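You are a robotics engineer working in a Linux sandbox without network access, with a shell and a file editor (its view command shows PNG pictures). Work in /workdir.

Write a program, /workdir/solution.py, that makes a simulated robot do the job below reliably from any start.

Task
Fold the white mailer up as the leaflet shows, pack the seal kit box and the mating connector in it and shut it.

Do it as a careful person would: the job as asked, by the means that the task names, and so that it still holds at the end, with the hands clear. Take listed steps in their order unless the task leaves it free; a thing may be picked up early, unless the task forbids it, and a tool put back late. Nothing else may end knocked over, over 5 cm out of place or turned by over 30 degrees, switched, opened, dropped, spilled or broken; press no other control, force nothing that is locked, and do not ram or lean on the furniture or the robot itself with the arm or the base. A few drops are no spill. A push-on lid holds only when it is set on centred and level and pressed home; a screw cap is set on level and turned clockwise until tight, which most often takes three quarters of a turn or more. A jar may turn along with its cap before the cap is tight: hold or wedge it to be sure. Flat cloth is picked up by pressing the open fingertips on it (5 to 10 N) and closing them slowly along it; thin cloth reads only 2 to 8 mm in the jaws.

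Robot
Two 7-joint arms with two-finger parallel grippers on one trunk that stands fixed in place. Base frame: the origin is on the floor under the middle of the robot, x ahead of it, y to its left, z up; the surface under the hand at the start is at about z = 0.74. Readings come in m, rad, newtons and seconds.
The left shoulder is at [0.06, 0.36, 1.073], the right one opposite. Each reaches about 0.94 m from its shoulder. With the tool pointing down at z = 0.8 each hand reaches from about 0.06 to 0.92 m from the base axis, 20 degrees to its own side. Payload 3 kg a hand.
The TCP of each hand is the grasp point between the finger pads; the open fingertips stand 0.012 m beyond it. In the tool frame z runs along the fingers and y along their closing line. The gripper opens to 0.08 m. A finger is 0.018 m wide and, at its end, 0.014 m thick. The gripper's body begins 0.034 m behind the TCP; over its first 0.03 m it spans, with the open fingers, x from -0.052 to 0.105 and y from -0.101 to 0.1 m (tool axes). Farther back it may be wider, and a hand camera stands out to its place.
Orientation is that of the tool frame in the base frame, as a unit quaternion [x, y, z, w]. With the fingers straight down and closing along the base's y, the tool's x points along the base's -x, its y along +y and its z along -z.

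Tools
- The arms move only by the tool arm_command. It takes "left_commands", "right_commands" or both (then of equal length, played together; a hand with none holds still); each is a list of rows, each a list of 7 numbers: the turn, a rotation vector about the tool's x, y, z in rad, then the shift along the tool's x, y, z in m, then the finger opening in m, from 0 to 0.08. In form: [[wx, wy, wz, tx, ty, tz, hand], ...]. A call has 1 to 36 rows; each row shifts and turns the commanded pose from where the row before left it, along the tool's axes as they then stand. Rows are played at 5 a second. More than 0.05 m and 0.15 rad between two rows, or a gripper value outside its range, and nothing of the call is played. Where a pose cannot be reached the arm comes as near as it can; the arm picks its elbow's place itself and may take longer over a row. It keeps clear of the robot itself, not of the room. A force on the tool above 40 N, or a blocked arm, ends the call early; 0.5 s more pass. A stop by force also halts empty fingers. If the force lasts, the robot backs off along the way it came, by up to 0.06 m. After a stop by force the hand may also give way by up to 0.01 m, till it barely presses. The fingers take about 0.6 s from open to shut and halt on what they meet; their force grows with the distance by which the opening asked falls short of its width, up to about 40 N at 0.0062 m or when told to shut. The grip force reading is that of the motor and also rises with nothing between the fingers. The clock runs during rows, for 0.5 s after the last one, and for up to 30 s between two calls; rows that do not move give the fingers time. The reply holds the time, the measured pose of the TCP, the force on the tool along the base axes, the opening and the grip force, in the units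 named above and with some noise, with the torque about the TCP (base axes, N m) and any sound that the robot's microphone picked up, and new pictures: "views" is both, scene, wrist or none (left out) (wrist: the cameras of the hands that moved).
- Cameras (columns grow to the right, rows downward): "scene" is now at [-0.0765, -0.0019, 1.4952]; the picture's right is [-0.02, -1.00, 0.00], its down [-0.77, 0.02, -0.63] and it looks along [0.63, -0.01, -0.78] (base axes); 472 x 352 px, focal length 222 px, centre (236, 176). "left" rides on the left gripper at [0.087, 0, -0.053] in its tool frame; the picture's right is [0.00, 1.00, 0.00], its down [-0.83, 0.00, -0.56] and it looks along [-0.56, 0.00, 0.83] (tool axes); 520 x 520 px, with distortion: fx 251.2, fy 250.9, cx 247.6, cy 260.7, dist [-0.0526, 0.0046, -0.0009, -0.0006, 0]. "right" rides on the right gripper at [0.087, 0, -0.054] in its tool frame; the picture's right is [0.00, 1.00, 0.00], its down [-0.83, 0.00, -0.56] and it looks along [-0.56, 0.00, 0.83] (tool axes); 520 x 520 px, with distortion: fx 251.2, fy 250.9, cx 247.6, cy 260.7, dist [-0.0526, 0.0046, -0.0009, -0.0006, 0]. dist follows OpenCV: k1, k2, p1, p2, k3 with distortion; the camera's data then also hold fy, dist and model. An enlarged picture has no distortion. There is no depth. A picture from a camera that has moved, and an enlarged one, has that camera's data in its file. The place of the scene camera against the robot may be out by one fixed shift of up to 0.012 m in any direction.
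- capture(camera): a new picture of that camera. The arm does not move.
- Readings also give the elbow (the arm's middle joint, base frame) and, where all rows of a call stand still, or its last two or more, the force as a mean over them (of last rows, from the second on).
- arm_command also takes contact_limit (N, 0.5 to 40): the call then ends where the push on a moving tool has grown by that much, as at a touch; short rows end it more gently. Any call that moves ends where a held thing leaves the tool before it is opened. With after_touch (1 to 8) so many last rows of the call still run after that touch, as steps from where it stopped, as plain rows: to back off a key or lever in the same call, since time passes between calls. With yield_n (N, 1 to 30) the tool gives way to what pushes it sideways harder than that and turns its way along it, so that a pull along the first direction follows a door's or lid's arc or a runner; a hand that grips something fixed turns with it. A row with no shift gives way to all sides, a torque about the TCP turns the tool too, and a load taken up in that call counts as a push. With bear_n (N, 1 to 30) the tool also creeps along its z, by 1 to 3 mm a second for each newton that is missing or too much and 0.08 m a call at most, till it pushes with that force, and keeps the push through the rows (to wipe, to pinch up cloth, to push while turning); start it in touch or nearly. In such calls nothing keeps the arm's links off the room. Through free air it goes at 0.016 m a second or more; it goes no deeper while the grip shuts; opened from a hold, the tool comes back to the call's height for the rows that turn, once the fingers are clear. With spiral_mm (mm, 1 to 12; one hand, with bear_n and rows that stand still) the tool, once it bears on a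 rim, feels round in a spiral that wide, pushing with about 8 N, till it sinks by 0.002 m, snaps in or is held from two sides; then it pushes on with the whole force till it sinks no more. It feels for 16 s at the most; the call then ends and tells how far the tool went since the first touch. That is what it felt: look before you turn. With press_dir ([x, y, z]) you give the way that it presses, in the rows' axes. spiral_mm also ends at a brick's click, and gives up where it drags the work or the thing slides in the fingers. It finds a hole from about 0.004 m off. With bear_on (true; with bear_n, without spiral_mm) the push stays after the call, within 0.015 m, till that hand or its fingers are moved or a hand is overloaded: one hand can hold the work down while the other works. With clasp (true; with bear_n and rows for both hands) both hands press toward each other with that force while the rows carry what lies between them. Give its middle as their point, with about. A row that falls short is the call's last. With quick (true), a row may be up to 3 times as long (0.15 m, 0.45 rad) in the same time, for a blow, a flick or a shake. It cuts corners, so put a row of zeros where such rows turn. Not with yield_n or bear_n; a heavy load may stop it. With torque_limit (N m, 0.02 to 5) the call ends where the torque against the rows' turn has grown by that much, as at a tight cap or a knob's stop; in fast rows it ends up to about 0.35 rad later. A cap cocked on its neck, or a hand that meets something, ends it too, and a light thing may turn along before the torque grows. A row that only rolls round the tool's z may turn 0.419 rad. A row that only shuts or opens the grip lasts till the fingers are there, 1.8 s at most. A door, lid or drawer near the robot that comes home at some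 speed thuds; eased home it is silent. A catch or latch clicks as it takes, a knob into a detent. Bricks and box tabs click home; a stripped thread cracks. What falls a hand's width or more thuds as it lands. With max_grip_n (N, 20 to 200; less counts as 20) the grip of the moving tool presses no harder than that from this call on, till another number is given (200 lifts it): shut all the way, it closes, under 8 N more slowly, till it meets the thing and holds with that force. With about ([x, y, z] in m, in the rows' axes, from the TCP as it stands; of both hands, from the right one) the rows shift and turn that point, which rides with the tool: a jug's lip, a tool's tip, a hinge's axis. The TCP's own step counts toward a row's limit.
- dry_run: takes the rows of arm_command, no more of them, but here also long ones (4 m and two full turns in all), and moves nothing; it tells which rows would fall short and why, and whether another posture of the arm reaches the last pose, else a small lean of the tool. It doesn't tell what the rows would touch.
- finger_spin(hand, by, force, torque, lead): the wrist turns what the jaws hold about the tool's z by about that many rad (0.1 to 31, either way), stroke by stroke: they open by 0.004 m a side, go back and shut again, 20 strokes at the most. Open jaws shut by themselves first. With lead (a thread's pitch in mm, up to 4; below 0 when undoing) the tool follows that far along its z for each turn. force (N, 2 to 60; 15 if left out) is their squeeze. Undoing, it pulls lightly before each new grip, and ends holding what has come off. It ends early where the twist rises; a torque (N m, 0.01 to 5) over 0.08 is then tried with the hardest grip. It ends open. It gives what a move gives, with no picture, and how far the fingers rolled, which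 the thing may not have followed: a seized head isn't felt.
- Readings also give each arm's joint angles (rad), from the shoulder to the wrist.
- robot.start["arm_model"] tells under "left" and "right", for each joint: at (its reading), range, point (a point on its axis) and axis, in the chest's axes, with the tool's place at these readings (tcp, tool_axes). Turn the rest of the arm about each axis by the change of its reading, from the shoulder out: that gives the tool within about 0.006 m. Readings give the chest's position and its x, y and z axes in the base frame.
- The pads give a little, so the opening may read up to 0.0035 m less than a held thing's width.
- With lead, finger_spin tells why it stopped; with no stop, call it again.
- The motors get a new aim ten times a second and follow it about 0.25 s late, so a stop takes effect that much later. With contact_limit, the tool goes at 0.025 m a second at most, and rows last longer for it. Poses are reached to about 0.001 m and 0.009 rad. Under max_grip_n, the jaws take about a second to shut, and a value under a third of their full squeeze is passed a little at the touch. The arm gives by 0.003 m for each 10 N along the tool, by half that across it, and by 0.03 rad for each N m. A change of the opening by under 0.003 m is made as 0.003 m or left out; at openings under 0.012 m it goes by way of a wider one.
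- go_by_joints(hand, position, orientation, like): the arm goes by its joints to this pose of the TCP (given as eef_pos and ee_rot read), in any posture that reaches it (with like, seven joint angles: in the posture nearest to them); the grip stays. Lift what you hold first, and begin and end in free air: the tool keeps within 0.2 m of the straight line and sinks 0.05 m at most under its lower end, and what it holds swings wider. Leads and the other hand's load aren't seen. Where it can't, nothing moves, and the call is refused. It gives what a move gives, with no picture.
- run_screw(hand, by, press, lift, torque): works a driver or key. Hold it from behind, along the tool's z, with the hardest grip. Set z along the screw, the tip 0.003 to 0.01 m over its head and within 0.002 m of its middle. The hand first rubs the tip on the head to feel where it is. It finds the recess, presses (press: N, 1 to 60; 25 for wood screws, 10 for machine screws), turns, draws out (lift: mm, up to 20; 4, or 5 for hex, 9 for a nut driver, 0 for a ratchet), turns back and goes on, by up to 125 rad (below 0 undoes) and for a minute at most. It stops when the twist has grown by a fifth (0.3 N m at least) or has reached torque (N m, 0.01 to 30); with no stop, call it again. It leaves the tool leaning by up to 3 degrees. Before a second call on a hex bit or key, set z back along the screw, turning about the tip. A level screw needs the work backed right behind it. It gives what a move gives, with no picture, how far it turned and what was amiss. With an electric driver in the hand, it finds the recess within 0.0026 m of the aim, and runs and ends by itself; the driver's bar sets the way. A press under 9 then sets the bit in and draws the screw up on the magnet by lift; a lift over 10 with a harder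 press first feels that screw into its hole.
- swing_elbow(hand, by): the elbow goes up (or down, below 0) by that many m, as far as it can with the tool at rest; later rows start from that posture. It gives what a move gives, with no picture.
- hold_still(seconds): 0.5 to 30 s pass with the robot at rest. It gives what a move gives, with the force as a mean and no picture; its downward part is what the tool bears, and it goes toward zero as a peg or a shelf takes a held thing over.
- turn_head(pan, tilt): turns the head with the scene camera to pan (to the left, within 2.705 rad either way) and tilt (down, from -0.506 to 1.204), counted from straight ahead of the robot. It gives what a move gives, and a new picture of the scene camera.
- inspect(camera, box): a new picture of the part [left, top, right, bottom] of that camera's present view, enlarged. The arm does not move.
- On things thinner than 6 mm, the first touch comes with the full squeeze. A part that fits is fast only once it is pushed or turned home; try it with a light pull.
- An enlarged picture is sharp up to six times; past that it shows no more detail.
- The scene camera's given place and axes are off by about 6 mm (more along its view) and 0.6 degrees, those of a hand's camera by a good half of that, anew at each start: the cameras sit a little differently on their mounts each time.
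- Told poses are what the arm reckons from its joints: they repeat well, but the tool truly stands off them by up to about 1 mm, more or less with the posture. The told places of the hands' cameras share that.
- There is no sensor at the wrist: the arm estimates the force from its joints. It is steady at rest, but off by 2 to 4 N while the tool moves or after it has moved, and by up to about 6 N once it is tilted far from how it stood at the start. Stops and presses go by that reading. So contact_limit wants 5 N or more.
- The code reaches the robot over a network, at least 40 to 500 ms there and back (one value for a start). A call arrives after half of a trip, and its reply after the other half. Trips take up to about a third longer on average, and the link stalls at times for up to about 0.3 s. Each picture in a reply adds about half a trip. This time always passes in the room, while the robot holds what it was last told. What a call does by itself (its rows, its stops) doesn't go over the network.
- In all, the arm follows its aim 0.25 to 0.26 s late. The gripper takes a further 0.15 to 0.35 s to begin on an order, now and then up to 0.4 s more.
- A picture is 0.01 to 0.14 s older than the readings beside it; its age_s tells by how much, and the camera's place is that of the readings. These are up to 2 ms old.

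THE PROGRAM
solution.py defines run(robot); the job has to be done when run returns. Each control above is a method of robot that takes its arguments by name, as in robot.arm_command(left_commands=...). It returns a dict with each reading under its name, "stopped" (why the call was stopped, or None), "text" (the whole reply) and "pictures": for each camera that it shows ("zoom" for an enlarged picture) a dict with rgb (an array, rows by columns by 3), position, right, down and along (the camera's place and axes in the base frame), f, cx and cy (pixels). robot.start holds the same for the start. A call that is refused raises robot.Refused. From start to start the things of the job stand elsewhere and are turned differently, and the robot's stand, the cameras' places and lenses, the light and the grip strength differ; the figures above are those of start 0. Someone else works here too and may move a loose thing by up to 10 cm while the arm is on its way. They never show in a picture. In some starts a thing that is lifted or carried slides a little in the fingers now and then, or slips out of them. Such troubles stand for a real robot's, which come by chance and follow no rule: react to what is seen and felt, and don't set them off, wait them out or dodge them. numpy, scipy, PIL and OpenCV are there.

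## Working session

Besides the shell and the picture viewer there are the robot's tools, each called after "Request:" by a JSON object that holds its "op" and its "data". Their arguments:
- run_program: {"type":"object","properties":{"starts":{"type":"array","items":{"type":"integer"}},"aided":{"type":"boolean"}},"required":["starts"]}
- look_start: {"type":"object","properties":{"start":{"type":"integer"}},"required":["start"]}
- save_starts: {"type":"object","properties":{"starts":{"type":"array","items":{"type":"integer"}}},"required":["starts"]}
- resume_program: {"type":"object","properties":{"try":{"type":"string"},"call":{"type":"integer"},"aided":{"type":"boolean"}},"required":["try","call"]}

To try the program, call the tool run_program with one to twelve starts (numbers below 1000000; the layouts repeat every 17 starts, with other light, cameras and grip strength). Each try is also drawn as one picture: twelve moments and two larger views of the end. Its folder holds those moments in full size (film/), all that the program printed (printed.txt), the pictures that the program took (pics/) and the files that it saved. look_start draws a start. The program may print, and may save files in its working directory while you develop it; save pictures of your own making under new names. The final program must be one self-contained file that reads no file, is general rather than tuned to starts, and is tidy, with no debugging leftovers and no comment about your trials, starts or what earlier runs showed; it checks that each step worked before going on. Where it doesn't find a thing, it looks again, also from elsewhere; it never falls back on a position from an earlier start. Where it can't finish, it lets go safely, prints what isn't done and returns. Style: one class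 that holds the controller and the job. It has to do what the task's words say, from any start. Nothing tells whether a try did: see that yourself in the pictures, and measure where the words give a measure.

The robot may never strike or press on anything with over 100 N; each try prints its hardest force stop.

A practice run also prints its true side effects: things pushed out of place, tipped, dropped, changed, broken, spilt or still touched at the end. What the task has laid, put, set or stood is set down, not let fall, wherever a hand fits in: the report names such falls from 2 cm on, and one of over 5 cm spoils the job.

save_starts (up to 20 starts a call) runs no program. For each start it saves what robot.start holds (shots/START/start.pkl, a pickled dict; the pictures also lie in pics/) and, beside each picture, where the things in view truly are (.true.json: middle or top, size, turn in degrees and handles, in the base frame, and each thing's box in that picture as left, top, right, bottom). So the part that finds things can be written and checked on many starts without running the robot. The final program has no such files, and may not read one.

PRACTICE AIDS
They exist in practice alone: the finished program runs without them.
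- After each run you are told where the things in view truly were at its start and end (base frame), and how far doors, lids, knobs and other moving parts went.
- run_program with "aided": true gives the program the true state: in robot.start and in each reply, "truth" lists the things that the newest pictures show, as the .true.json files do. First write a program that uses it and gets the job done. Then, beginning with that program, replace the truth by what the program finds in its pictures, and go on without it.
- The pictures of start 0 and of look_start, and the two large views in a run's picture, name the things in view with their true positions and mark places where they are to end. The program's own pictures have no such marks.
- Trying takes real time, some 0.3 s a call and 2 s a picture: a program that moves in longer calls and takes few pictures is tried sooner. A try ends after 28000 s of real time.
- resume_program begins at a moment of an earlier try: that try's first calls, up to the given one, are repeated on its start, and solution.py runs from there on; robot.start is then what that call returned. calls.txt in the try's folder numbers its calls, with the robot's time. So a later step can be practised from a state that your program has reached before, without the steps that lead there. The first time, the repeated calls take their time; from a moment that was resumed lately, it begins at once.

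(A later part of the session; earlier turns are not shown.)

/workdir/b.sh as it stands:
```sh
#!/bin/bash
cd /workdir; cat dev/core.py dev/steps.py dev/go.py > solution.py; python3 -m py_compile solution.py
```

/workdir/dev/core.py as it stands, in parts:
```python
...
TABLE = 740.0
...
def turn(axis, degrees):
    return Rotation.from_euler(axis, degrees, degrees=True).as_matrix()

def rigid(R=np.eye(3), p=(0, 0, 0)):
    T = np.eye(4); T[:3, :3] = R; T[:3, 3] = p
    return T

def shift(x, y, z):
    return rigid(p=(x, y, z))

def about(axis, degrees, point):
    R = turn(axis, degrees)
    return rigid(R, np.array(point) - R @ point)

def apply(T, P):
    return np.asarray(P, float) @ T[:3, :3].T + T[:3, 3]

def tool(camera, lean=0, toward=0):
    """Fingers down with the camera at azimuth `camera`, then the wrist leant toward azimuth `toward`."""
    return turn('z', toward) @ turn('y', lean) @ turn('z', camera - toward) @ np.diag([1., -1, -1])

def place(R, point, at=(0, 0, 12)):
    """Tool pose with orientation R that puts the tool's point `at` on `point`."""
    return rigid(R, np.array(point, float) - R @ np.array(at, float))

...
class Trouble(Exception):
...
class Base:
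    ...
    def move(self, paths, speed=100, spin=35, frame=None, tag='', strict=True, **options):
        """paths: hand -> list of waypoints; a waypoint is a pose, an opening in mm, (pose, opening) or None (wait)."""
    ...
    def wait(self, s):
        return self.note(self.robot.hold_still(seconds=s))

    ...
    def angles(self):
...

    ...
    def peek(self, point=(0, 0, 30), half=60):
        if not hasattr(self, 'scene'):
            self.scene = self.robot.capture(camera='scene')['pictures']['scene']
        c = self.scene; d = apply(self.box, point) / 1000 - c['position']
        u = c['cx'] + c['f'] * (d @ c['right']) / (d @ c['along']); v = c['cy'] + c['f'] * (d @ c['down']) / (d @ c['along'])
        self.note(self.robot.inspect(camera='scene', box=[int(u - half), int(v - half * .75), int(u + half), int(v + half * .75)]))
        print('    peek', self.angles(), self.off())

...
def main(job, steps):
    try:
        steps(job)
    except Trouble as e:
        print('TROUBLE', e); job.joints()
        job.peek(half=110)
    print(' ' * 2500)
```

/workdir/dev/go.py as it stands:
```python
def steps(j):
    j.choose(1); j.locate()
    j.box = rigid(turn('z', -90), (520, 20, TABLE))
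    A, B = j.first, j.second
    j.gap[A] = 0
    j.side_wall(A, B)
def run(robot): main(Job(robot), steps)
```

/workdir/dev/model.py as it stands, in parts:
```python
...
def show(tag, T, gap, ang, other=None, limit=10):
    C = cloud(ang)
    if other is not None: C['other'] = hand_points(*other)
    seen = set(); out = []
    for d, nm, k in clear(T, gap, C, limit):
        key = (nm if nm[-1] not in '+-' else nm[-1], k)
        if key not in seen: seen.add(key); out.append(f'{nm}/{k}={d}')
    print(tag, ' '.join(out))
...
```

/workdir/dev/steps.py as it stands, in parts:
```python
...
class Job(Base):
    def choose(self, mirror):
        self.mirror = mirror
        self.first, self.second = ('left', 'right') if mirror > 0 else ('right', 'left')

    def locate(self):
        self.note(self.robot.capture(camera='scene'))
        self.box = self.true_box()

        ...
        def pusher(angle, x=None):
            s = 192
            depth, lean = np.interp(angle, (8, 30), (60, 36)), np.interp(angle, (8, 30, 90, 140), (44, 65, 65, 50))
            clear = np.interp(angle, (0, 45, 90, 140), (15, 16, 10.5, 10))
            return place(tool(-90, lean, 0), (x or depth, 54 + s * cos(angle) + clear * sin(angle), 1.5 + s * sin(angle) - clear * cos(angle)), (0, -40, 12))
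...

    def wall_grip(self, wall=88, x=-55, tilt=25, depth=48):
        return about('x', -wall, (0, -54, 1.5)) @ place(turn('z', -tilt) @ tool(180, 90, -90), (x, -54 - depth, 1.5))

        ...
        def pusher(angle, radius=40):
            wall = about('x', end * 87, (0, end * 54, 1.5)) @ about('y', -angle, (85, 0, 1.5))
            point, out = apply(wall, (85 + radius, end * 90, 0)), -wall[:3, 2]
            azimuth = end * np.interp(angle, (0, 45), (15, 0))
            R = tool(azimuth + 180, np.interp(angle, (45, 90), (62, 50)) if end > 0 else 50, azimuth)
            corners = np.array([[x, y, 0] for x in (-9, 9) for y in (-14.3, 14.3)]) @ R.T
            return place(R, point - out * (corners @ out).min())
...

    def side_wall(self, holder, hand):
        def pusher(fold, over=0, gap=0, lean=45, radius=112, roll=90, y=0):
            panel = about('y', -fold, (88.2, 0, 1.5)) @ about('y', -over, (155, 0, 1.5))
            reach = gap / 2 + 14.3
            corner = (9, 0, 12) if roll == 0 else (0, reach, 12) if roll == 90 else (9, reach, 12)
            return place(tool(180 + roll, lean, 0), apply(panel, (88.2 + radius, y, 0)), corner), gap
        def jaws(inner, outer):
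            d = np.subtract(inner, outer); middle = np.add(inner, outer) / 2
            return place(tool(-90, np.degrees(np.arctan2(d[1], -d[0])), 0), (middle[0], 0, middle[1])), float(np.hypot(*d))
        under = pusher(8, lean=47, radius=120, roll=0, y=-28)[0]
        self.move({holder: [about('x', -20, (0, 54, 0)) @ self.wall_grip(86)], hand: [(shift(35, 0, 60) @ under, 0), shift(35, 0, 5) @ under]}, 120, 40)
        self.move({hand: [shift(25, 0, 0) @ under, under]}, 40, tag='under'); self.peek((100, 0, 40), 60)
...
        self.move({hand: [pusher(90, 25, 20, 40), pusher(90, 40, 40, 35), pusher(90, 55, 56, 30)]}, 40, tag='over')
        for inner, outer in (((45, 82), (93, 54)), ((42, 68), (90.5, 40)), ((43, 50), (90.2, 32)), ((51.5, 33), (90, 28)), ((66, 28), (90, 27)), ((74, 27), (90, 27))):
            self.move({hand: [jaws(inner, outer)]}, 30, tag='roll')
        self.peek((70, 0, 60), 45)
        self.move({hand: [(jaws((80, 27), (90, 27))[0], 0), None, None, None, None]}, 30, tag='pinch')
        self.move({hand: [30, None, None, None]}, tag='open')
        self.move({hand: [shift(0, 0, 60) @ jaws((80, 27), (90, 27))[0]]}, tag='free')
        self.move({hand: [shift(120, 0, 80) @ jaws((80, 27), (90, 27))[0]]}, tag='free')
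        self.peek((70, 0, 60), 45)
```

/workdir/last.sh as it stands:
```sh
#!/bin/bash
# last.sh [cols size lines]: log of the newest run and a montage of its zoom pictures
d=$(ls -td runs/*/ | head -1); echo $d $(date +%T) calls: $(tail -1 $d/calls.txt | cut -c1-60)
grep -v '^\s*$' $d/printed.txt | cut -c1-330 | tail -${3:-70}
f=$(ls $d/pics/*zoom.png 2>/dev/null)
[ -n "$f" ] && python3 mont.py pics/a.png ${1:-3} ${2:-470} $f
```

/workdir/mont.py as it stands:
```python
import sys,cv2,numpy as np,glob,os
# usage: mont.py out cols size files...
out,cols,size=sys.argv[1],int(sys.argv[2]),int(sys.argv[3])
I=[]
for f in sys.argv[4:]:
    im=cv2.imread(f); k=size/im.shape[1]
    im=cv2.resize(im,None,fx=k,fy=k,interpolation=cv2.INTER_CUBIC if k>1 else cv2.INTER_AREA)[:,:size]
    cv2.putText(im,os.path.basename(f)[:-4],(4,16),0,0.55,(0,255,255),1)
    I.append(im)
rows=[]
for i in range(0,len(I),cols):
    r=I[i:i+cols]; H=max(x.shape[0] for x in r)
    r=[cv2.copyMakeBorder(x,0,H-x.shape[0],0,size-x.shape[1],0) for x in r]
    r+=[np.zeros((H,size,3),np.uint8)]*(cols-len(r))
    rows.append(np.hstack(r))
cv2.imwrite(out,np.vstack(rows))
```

View /workdir/pics/a.png

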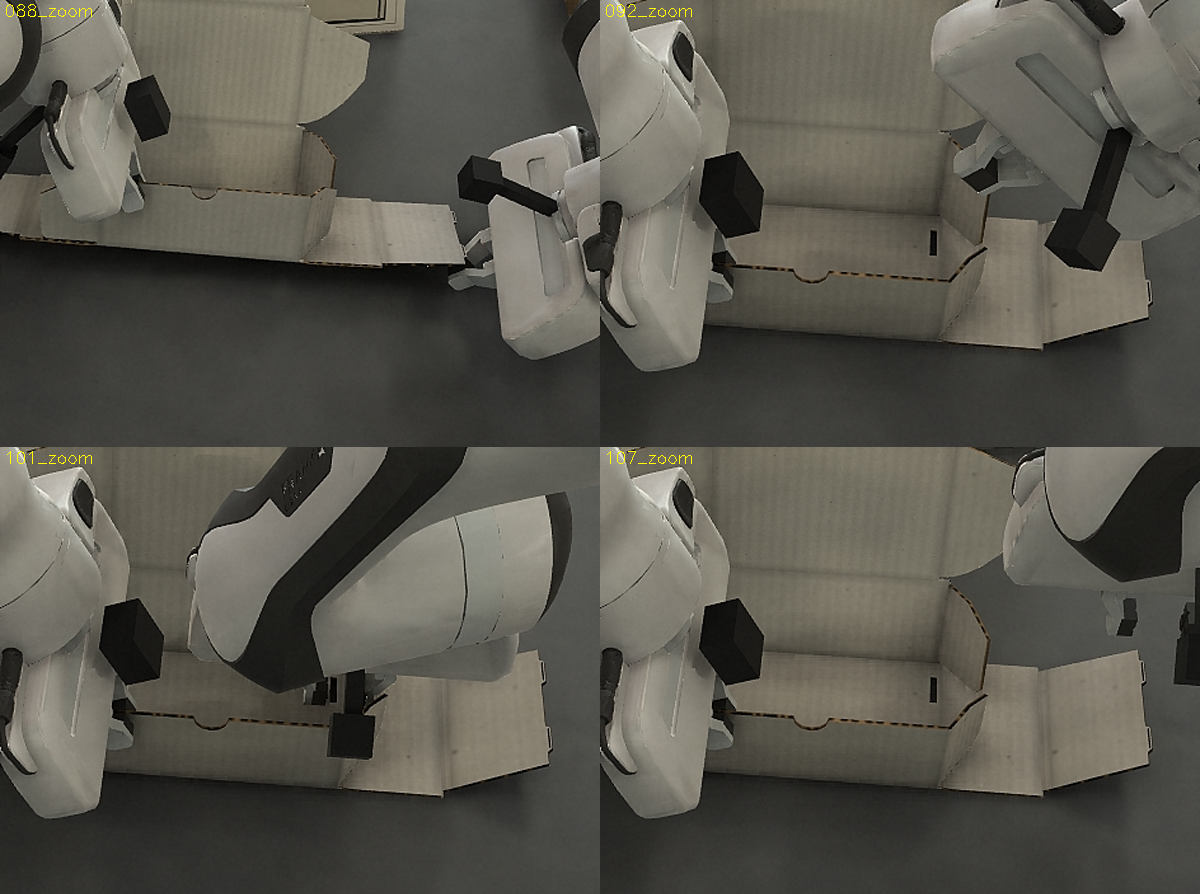

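```bash
cd /workdir && python3 - <<'EOF'
s=open('dev/steps.py').read()
a=s.index("        self.move({holder: [self.wall_grip()], hand"); b=s.index("        self.move({hand: [pusher(90, 25")
s=s[:a]+'''        self.move({holder: [self.wall_grip(70)], hand: [pusher(20, radius=116, roll=0, y=-10)]}, 40, tag='down')
        self.move({hand: [pusher(30, roll=0)]}, 60, tag='raise')
        self.move({hand: [pusher(40, roll=0)]}, 60, tag='raise')
        self.move({hand: [pusher(50, roll=30)]}, 60, tag='raise')
        self.move({hand: [pusher(60, roll=60)]}, 60, tag='raise')
        self.move({hand: [pusher(72)]}, 60, tag='raise')
        self.move({hand: [pusher(82), pusher(90)], holder: [None, self.wall_grip(88)]}, 40, tag='up')
        self.move({hand: [pusher(90, 10)]}, 40, tag='up'); self.peek((70, 0, 60), 45)
        if self.T['right outer wall']['now'] < 60: raise Trouble('side')
'''+s[b:]
open('dev/steps.py','w').write(s)
s=open('dev/core.py').read()
s=s.replace("abs(self.T[k]['now']) > 0.3","abs(self.T[k]['now']) > 2")
open('dev/core.py','w').write(s)
EOF
./b.sh
```

```text
(no output)
```

Request:
{"op": "resume_program", "data": {"try": "029_start12", "call": 58, "aided": true}}

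```text
start 12: the program ran to its end; ended at 255 s after 27 calls; force stops 0; side effects: spares box front is still touched; picture: runs/031_start12/film.png
truly, at the start (base frame, m): white mailer middle [0.43, -0.058, 0.741], turned -157.0 degrees; seal kit box middle [0.468, 0.414, 0.749], turned -141.0 degrees; white mailer inside top [0.432, -0.062, 0.743], turned -157.0 degrees; mating connector middle [0.389, -0.343, 0.75], turned 89.0 degrees; white mailer left lid wing middle [0.591, -0.176, 0.741], turned to 0.0 degrees (shut 90.0, open 0.0); white mailer tuck flap middle [0.53, -0.29, 0.741], turned to -0.0 degrees (shut 90.0, open 0.0); white mailer lid middle [0.498, -0.216, 0.741], turned to -0.0 degrees (shut 90.0, open 0.0); white mailer left front ear middle [0.497, 0.063, 0.741], turned to -0.0 degrees (shut 90.0, open 0.0); white mailer left back ear middle [0.564, -0.094, 0.741], turned to 0.0 degrees (shut 90.0, open 0.0); white mailer left inner wall middle [0.607, 0.018, 0.741], turned to 0.0 degrees (shut 90.0, open 0.0); white mailer back wall middle [0.465, -0.138, 0.741], turned to -0.0 degrees (shut 90.0, open 0.0); white mailer left wall top middle [0.575, 0.004, 0.741], turned to 0.0 degrees (shut 90.0, open 0.0); white mailer right lid wing middle [0.406, -0.256, 0.741], turned to 0.0 degrees (shut 90.0, open 0.0); white mailer left outer wall middle [0.542, -0.011, 0.741], turned to -0.0 degrees (shut 90.0, open 0.0); white mailer front wall middle [0.396, 0.021, 0.741], turned to 0.0 degrees (shut 90.0, open 0.0); white mailer right back ear middle [0.364, -0.18, 0.741], turned to 0.0 degrees (shut 90.0, open 0.0)
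truly, at the end (base frame, m): white mailer middle [0.52, 0.021, 0.742], turned -90.0 degrees; seal kit box middle [0.468, 0.414, 0.749], turned -141.0 degrees; white mailer inside top [0.524, 0.021, 0.743], turned -90.0 degrees; mating connector middle [0.389, -0.343, 0.75], turned 89.0 degrees; white mailer left front ear middle [0.464, 0.129, 0.773], turned to -1.1 degrees (shut 90.0, open 0.0); white mailer front wall middle [0.465, 0.02, 0.774], turned to 87.5 degrees (shut 90.0, open 0.0); white mailer right inner wall middle [0.521, -0.119, 0.81], turned to 51.0 degrees (shut 90.0, open 0.0); white mailer right wall top middle [0.521, -0.126, 0.777], turned to 24.5 degrees (shut 90.0, open 0.0); white mailer left outer wall middle [0.52, 0.142, 0.742], turned to 0.6 degrees (shut 90.0, open 0.0); white mailer right outer wall middle [0.521, -0.096, 0.758], turned to 29.9 degrees (shut 90.0, open 0.0); white mailer left back ear middle [0.587, 0.13, 0.769], turned to -1.2 degrees (shut 90.0, open 0.0); white mailer back wall middle [0.588, 0.021, 0.771], turned to 64.8 degrees (shut 90.0, open 0.0); white mailer right back ear middle [0.57, -0.077, 0.778], turned to 57.9 degrees (shut 90.0, open 0.0); white mailer right front ear middle [0.489, -0.069, 0.774], turned to 79.3 degrees (shut 90.0, open 0.0); white mailer right lid wing middle [0.624, -0.08, 0.848], turned to 1.4 degrees (shut 90.0, open 0.0); white mailer left inner wall middle [0.519, 0.213, 0.742], turned to 0.2 degrees (shut 90.0, open 0.0)
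truly, parts that move: white mailer left lid wing turns from 90 (shut) to 0 (open) degrees: 0 at the start, 0 to 0.2 on the way, 0.2 at the end; white mailer tuck flap turns from 90 (shut) to 0 (open) degrees: -0 at the start, -0 to -0 on the way, -0 at the end; white mailer lid turns from 90 (shut) to 0 (open) degrees: -0 at the start, -0 to 0.4 on the way, 0.2 at the end; white mailer left front ear turns from 90 (shut) to 0 (open) degrees: -0 at the start, -1.1 to -0 on the way, -1.1 at the end; white mailer left back ear turns from 90 (shut) to 0 (open) degrees: 0 at the start, -1.2 to 0 on the way, -1.2 at the end; white mailer left inner wall turns from 90 (shut) to 0 (open) degrees: 0 at the start, 0 to 0.2 on the way, 0.2 at the end; white mailer back wall turns from 90 (shut) to 0 (open) degrees: -0 at the start, -0 to 77 on the way, 64.8 at the end; white mailer left wall top turns from 90 (shut) to 0 (open) degrees: 0 at the start, -0.2 to 0 on the way, -0.2 at the end
```

```bash
cd /workdir && ./last.sh 2 600
```

```text
runs/031_start12/ 17:14:53 calls: 85 255.1 s inspect
[223] under r: e=[ 2.   0.4 -0.2] F=[ 6  2 -1] g=0.0 | bw=73.9 fw=87.3 rbe=57.9 rfe=58.9 off(-4,4,0) z=18 tilt=19
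    peek bw=73.9 fw=87.3 rbe=57.9 rfe=58.9 row=2.1 off(-4,4,0) z=18 tilt=19
[226] down l: e=[ 0.1 -0.3  0.7] F=[1 2 2] g=2.8 r: e=[-1.1 -0.9  0.3] F=[ 1  0 -1] g=0.0 | bw=72.6 fw=70.3 rbe=57.8 rfe=58.8 riw=8.5 row=15.2 rwt=9.4 off(-1,0,0)
[227] raise r: e=[-1. -1. -0.] F=[-1  1 -1] g=0.0 | bw=72.6 fw=70.2 rbe=57.8 rfe=58.8 riw=8.7 row=23.8 rwt=9.5 off(-1,1,0)
[228] raise r: e=[-1.1 -0.6  0.4] F=[ 0  0 -2] g=0.0 | bw=70.9 fw=70.3 rbe=59.0 rfe=58.8 riw=8.1 row=33.3 rwt=9.1 off(-1,0,0)
[230] raise r: e=[-0.7 -0.6  0.3] F=[2 2 0] g=0.0 | bw=66.5 fw=74.3 rbe=62.9 rfe=69.4 riw=7.6 row=42.4 rwt=8.8 off(-0,-1,-0) z=4 tilt=4
[232] raise r: e=[-0.4 -0.8  0.5] F=[ 1  1 -1] g=0.0 | bw=63.9 fw=74.0 rbe=68.6 rfe=75.0 riw=7.3 row=52.7 rwt=8.4 off(-0,0,0) z=4 tilt=4
[234] raise r: e=[-0.1 -0.9  0.4] F=[1 1 0] g=0.0 | bw=63.6 fw=75.8 rbe=76.5 rfe=81.3 riw=6.6 row=65.4 rwt=7.5 off(-0,-1,-0) z=6 tilt=5
[236] up r: e=[-0.9 -1.3  0.3] F=[0 1 0] g=0.0 l: e=[ 0.1 -0.7  1. ] F=[ 2 -2  5] g=2.8 | bw=63.8 fw=87.9 rbe=87.0 rfe=89.0 riw=5.2 row=85.2 rwt=5.9 off(-0,-0,0) z=0 tilt=1
[237] up r: e=[-0.9 -0.9  0.8] F=[2 0 0] g=0.0 | bw=63.8 fw=87.8 rbe=89.0 rfe=89.4 riw=5.2 row=89.1 rwt=5.9 off(-1,-0,0) z=0 tilt=1
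    peek bw=63.8 fw=87.8 rbe=89.0 rfe=89.4 riw=5.2 row=89.1 off(-1,-0,0) z=0 tilt=1
[239] over r: e=[-0.7 -0.2  1.5] F=[0 0 2] g=56.3 | bw=63.8 fw=87.8 rbe=88.7 rfe=89.3 riw=13.9 row=88.4 off(-1,-0,0)
[240] roll r: e=[ 0.1 -0.9  0.8] F=[1 0 2] g=56.2 | bw=63.9 fw=87.8 rbe=93.8 rfe=90.0 riw=14.5 row=90.4 off(-1,0,1)
[242] roll r: e=[-0.1 -1.3  1.3] F=[1 0 2] g=56.2 | bw=63.9 fw=87.8 rbe=94.4 rfe=89.8 riw=31.9 row=90.3 off(-1,-0,0)
[243] roll r: e=[-0.8 -1.1  0.9] F=[-1 -1  2] g=50.3 | bw=64.0 fw=87.9 rbe=93.4 rfe=89.4 riw=51.8 row=89.2 off(-1,0,1)
[244] roll r: e=[-0.8 -0.6  3. ] F=[ 1 -1  4] g=37.2 | bw=64.0 fw=87.9 rbe=92.4 rfe=89.5 riw=82.6 row=89.8 off(-1,0,1)
[245] roll r: e=[-1.6 -0.6  4. ] F=[-1  0  5] g=25.4 | bw=64.0 fw=87.8 rbe=88.8 rfe=89.4 riw=101.7 row=88.8 off(-1,0,1)
[247] roll r: e=[-2.4 -0.7  3.8] F=[-2 -3  5] g=20.0 | bw=64.1 fw=87.8 rbe=89.2 rfe=89.4 riw=112.4 row=89.4 off(-0,0,1)
    peek bw=64.1 fw=87.8 rbe=89.2 rfe=89.4 riw=112.8 row=89.5 off(-0,0,1)
[249] pinch r: e=[-3.  -0.6  3.5] F=[-4 -3  5] g=16.0 | bw=64.3 fw=87.8 rbe=89.4 rfe=89.5 riw=117.0 row=89.7 off(0,-0,0)
[251] open r: e=[-4.7 -0.8  5.5] F=[-4 -1  5] g=30.5 | bw=64.5 fw=87.8 rbe=89.1 rfe=89.4 riw=110.1 row=89.2 off(0,-0,0)
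[253] free r: e=[-0.4 -0.8  0.4] F=[ 0  1 -1] g=30.2 | bw=64.6 fw=87.9 rbe=64.8 rfe=84.0 riw=65.5 row=46.7 off(-1,-0,0)
[255] free r: e=[-0.9 -0.1  1.4] F=[-2  0  2] g=30.2 | bw=64.7 fw=87.6 rbe=57.9 rfe=79.3 riw=51.0 row=29.6 off(-1,0,0)
    peek bw=64.8 fw=87.5 rbe=57.9 rfe=79.3 riw=51.0 row=29.8 rwt=24.5 off(-1,0,0)
```

```bash
cd /workdir && python3 - <<'EOF'
s=open('dev/steps.py').read()
a=s.index("    def side_wall")
s=s[:a]+'''    def crease_ear(self, hand, end, first):
        R = tool(-90, 12 if end > 0 else 0, -90)
        corners = np.array([[x, y, 0] for x in (-9, 9) for y in (-14.3, 14.3)]) @ R.T
        def pusher(angle, radius=38):
            wall = about('x', end * (78 if end > 0 else 86), (0, end * 54, 1.5)) @ about('y', -angle, (85, 0, 1.5))
            point, out = apply(wall, (85 + radius, end * 54 + end * (22 if end > 0 else 28), 0)), -wall[:3, 2]
            nearest = corners[np.argmin(corners @ out)]
            return place(R, point - out * (nearest @ out))
        start = pusher(first - 14)
        self.move({hand: [(shift(10, 0, 70) @ start, 0), start]}, 120, 40)
        self.move({hand: [pusher(a) for a in np.linspace(first, 120, 8)]}, 40, tag='crease')
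        self.move({hand: [pusher(a) for a in (130, 138)]}, 40, tag='crease')
        self.move({hand: [pusher(a) for a in (146,)]}, 40, tag='crease')
        self.wait(20)
        self.move({hand: [pusher(a) for a in (130, 110, 90, 72)] + [shift(10, 0, 70) @ pusher(72)]}, 60, tag='free')

    def raise_back_wall(self, hand):
        R = tool(180, 62, 0)
        self.move({hand: [place(R, (175, 40, 150)), place(R, (175, 125, 125)), place(R, (116, 125, 120))]}, 120, 40)
        self.move({hand: [place(R, (116, 58, 125)), None]}, 40, tag='upright')
        self.move({hand: [place(R, (116, 100, 122)), place(R, (175, 100, 122))]}, 40, tag='free')

'''+s[a:]
s=s.replace("""            self.move({hand: [jaws(inner, outer)]}, 30, tag='roll')
        self.peek((70, 0, 60), 45)""","""            self.move({hand: [jaws(inner, outer)]}, 30, tag='roll', views='both' if inner[0] in (42, 51.5, 74) else None)""")
s=s.replace("30, tag='pinch')","30, tag='pinch', views='both')")
s=s.replace("self.wall_grip(70)], hand","self.wall_grip(76)], hand")
s=s.replace("""        self.move({hand: [pusher(30, roll=0)]}, 60, tag='raise')
        self.move({hand: [pusher(40, roll=0)]}, 60, tag='raise')
        self.move({hand: [pusher(50, roll=30)]}, 60, tag='raise')
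        self.move({hand: [pusher(60, roll=60)]}, 60, tag='raise')
        self.move({hand: [pusher(72)]}, 60, tag='raise')
""","""        self.move({hand: [pusher(30, roll=0), pusher(40, roll=0), pusher(50, roll=30)]}, 60, tag='raise')
        self.move({hand: [pusher(60, roll=60), pusher(72)]}, 60, tag='raise')
""")
s=s.replace("def wall_grip(self, wall=88, x=-55","def wall_grip(self, wall=88, x=-55")
open('dev/steps.py','w').write(s)
EOF
cat > dev/go.py <<'EOF'
def steps(j):
    j.choose(1); j.locate()
    j.box = rigid(turn('z', -90), (520, 20, TABLE))
    A, B = j.first, j.second
    j.gap[A] = 0
    j.crease_ear(B, 1, 58)
    j.crease_ear(B, -1, 58)
    j.raise_back_wall(B)
    j.side_wall(A, B)
def run(robot): main(Job(robot), steps)
EOF
./b.sh
cat > t.py <<'EOF'
import sys; sys.path.insert(0,'dev')
from model import *
def wallgrip(x, wall=88, tilt=25, depth=48):
    return about('x', -wall, (0,-54,1.5)) @ place(turn('z',-tilt) @ tool(180,90,-90), (x,-54-depth,1.5))
H = (wallgrip(-55),3)
for end in (1,-1):
    R = tool(-90, 12 if end > 0 else 0, -90)
    corners = np.array([[x, y, 0] for x in (-9, 9) for y in (-14.3, 14.3)]) @ R.T
    def pusher(angle, radius=38):
        wall = about('x', end * (78 if end > 0 else 86), (0, end * 54, 1.5)) @ about('y', -angle, (85, 0, 1.5))
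        point, out = apply(wall, (85 + radius, end * 54 + end * (22 if end > 0 else 28), 0)), -wall[:3, 2]
        nearest = corners[np.argmin(corners @ out)]
        return place(R, point - out * (nearest @ out))
    for g in (44,58,75,90,110,130,146):
        T=pusher(g); ang=dict(fw=88,bw=78,rbe=80,rfe=58); ang['rbe' if end>0 else 'rfe']=max(g,58)
        show(f'{end} {g} {apply(T,(0,0,12))}',T,0,ang,H,14)
EOF
python3 t.py
```

```text
1 44 [124.39  44.96  25.91] blk/rlw=-9.8 root+/rbe=-7.2 body/rbe=6.5 cam/rfe=12.1 body/lid=12.9 body/rlw=12.9
1 58 [120.39  36.37  27.74] mid+/rbe=-5.8 blk/rlw=-3.0 tip-/rbe=8.5 body/rbe=10.1 cam/rfe=13.4
1 75 [111.68  27.09  29.71] mid+/rbe=-5.5 blk/rlw=5.6 cam/fw=12.2 cam/rfe=12.3 tip-/rbe=12.4 body/rbe=13.1
1 90 [100.8   21.4   30.92] mid+/rbe=-6.2 cam/fw=8.7 cam/rfe=10.5 blk/rlw=11.4 blk/lid=13.9
1 110 [88.68 17.71 31.71] mid+/rbe=-2.5 cam/fw=11.5 cam/rfe=13.1 tip-/rbe=13.5
1 130 [74.16 18.95 31.44] mid+/rbe=0.3 cam/fw=10.5 tip-/rbe=11.1 cam/rfe=12.1 blk/lid=13.9 blk/rlw=13.9
1 146 [62.62 24.56 30.25] tip+/rbe=1.6 cam/fw=6.8 blk/rlw=8.1 blk/lid=8.2 tip-/rbe=8.4 cam/rfe=11.1
-1 44 [124.76 -42.46  30.38] root+/rfe=-1.6 body/fw=8.9 body/rfe=10.9 root+/fw=13.0
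-1 58 [120.73 -33.52  31.  ] root+/rfe=-4.8 body/fw=9.9 body/rfe=11.7 tip-/rfe=12.5
-1 75 [111.87 -23.89  31.67] mid+/rfe=-5.4 body/rfe=12.8 tip-/rfe=14.0
-1 90 [100.8  -18.05  32.08] mid+/rfe=-6.7 body/rfe=13.5
-1 110 [ 88.93 -14.19  32.35] mid+/rfe=-5.1 tip-/rfe=13.2
-1 130 [ 74.54 -15.23  32.28] mid+/rfe=-3.5 body/other=9.8 tip-/rfe=10.4
-1 146 [ 62.97 -20.75  31.89] mid+/rfe=-1.8 body/other=2.4 tip-/rfe=7.6
```

```bash
cd /workdir && ls && cat dev/core.py
```

```text
__pycache__
b.sh
dev
geo.py
last.sh
mont.py
pics
runs
shots
solution.py
start0
t.py
vis.py
import numpy as np, cv2
from scipy.spatial.transform import Rotation
np.set_printoptions(precision=2, suppress=True, linewidth=200)
TABLE = 740.0
CARD = 3.0

# Corners of the gripper's body, its side box and its camera, in the tool frame.
HULL = np.array([(x, y, z) for xs, w, zs in (((-20, 20), 100, (-34, -107)), ((-52,), 15, (-43, -80)), ((108,), 15, (-48, -82)))
                 for x in xs for y in (-w, w) for z in zs], float)

def turn(axis, degrees):
    return Rotation.from_euler(axis, degrees, degrees=True).as_matrix()

def rigid(R=np.eye(3), p=(0, 0, 0)):
    T = np.eye(4); T[:3, :3] = R; T[:3, 3] = p
    return T

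def shift(x, y, z):
    return rigid(p=(x, y, z))

def about(axis, degrees, point):
    R = turn(axis, degrees)
    return rigid(R, np.array(point) - R @ point)

def apply(T, P):
    return np.asarray(P, float) @ T[:3, :3].T + T[:3, 3]

def tool(camera, lean=0, toward=0):
    """Fingers down with the camera at azimuth `camera`, then the wrist leant toward azimuth `toward`."""
    return turn('z', toward) @ turn('y', lean) @ turn('z', camera - toward) @ np.diag([1., -1, -1])

def place(R, point, at=(0, 0, 12)):
    """Tool pose with orientation R that puts the tool's point `at` on `point`."""
    return rigid(R, np.array(point, float) - R @ np.array(at, float))

def yaw_of(T):
    return np.degrees(np.arctan2(T[1, 1], T[0, 1])) - 90

def wrap(a):
    return (a + 180) % 360 - 180

def sin(a): return np.sin(np.radians(a))
def cos(a): return np.cos(np.radians(a))

class Trouble(Exception):
    pass

class Base:
    def __init__(self, robot):
        self.robot = robot
        self.last = robot.start
        self.aim, self.gap = {}, {}
        for h in ('left', 'right'):
            self.aim[h] = self.pose(h)
            self.gap[h] = float(np.clip(1000 * self.last[h + '_opening'], 0, 80))
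        self.box = np.eye(4)
        self.T = {}
        self.note(robot.start)

    def pose(self, h):
        return rigid(Rotation.from_quat(self.last[h + '_ee_rot']).as_matrix(), 1000 * np.array(self.last[h + '_eef_pos']))

    def note(self, r):
        if 'left_eef_pos' in r: self.last = r
        for t in r.get('truth') or []: self.T[t['name'].replace('white mailer ', '')] = t
        self.seen = [t['name'].replace('white mailer ', '') for t in r.get('truth') or []]
        return r

    def world(self, T, frame=None):
        """Pose given in the mailer's frame -> base frame; a mirrored frame mirrors the hand too."""
        W = (self.box if frame is None else frame) @ T
        return W @ np.diag([1., -1, 1, 1]) if np.linalg.det(W) < 0 else W

    def local(self, W):
        T = np.linalg.inv(self.box) @ W
        return T @ np.diag([1., -1, 1, 1]) if np.linalg.det(T) < 0 else T

    def move(self, paths, speed=100, spin=35, frame=None, tag='', strict=True, **options):
        """paths: hand -> list of waypoints; a waypoint is a pose, an opening in mm, (pose, opening) or None (wait)."""
        rows = {h: [] for h in paths}
        for i in range(max(map(len, paths.values()))):
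            legs, count = {}, 1
            for h, path in paths.items():
                way = path[i] if i < len(path) else None
                goal, gap = way if isinstance(way, tuple) else (way, None) if isinstance(way, np.ndarray) else (None, way)
                start = self.aim[h]
                goal = start if goal is None else self.world(goal, frame)
                rotation = Rotation.from_matrix(start[:3, :3].T @ goal[:3, :3]).as_rotvec()
                travel = goal[:3, 3] - start[:3, 3]
                count = max(count, int(np.ceil(max(np.linalg.norm(travel) / speed, np.degrees(np.linalg.norm(rotation)) / spin) * 5 - 1e-6)))
                legs[h] = start[:3, :3], rotation, travel
                self.aim[h] = goal
                if gap is not None: self.gap[h] = gap
            for h, (R, rotation, travel) in legs.items():
                for j in range(count):
                    axes = R @ Rotation.from_rotvec(rotation * j / count).as_matrix()
                    if (HULL @ axes[2]).min() + self.aim[h][2, 3] - travel[2] * (1 - j / count) < TABLE - 2:
                        raise Trouble('the hand would meet the table')
                    rows[h].append([*map(float, rotation / count), *map(float, axes.T @ travel / count / 1000), self.gap[h] / 1000])
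        total = len(next(iter(rows.values())))
        views = options.pop('views', None)
        for first in range(0, total, 36):
            if views and first + 36 >= total: options['views'] = views
            r = self.note(self.robot.arm_command(**{h + '_commands': rows[h][first:first + 36] for h in rows}, **options))
            short = 'out of reach' in r['text']
            if r['stopped'] or short: break
        self.report(tag, paths, r)
        if r['stopped'] or short:
            for h in (('left', 'right') if r['stopped'] else paths): self.aim[h] = self.pose(h)
            if strict: raise Trouble(r['stopped'] or 'out of reach')
        return r

    def wait(self, s):
        return self.note(self.robot.hold_still(seconds=s))

    # ---- development only
    def angles(self):
        return ' '.join(''.join(w[0] for w in k.split()) + ('' if len(k.split()) > 1 else k[1:]) + '=%.1f' % self.T[k]['now'] for k in sorted(self.seen) if 'now' in self.T[k] and abs(self.T[k]['now']) > 2)

    def report(self, tag, hands, r):
        known = ('time_s', 'left_', 'right_', 'chest', 'head', 'left joints', 'right joints', 'stops so far')
        extra = [l for l in r['text'].split('\n') if not l.startswith(known) or 'out of reach' in l]
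        if not tag and not extra: return
        out = f"[{r['time_s']:.0f}] {tag}"
        M = self.box[:3, :3]
        for h in hands:
            P = self.pose(h)
            out += f" {h[0]}: e={np.round(M.T @ (P[:3, 3] - self.aim[h][:3, 3]), 1)} F={np.round(M.T @ r[h + '_ft_force']).astype(int)} g={r[h + '_opening'] * 1000:.1f}"
        print(out, '|', self.angles(), self.off(), *extra)

    PIV = {'back wall': (0, 54), 'front wall': (0, -54), 'left outer wall': (-88.2, 0), 'right outer wall': (88.2, 0)}
    def true_box(self):
        m = self.T['white mailer']
        A, Q = [(0, 0)], [m['centre'][:2]]
        for k in self.seen:
            if k in self.PIV: A.append(self.PIV[k]); Q.append(self.T[k]['pivot'][:2])
        A = np.array(A, float); Q = np.array(Q) * 1000; a = A - A.mean(0); q = Q - Q.mean(0)
        th = np.degrees(np.arctan2((a[:, 0] * q[:, 1] - a[:, 1] * q[:, 0]).sum(), (a * q).sum())) if len(A) > 2 else m['yaw']
        R = turn('z', th)
        return rigid(R, [*(Q.mean(0) - R[:2, :2] @ A.mean(0)), TABLE]) @ np.diag([self.mirror, 1, 1, 1])

    def off(self):
        if 'white mailer' not in self.seen: return ''
        D = np.linalg.inv(self.box) @ self.true_box(); m = self.T['white mailer']
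        return f"off({D[0, 3]:.0f},{D[1, 3]:.0f},{yaw_of(D):.0f})" + (f" z={m['centre'][2] * 1000 - 741.5:.0f} tilt={m['tilt']}" if m['tilt'] else '')

    def peek(self, point=(0, 0, 30), half=60):
        if not hasattr(self, 'scene'):
            self.scene = self.robot.capture(camera='scene')['pictures']['scene']
        c = self.scene; d = apply(self.box, point) / 1000 - c['position']
        u = c['cx'] + c['f'] * (d @ c['right']) / (d @ c['along']); v = c['cy'] + c['f'] * (d @ c['down']) / (d @ c['along'])
        self.note(self.robot.inspect(camera='scene', box=[int(u - half), int(v - half * .75), int(u + half), int(v + half * .75)]))
        print('    peek', self.angles(), self.off())

    def joints(self):
        print('    q', np.array(self.last['left_joint angles']), np.array(self.last['right_joint angles']))

def main(job, steps):
    try:
        steps(job)
    except Trouble as e:
        print('TROUBLE', e); job.joints()
        job.peek(half=110)
    print(' ' * 2500)
```

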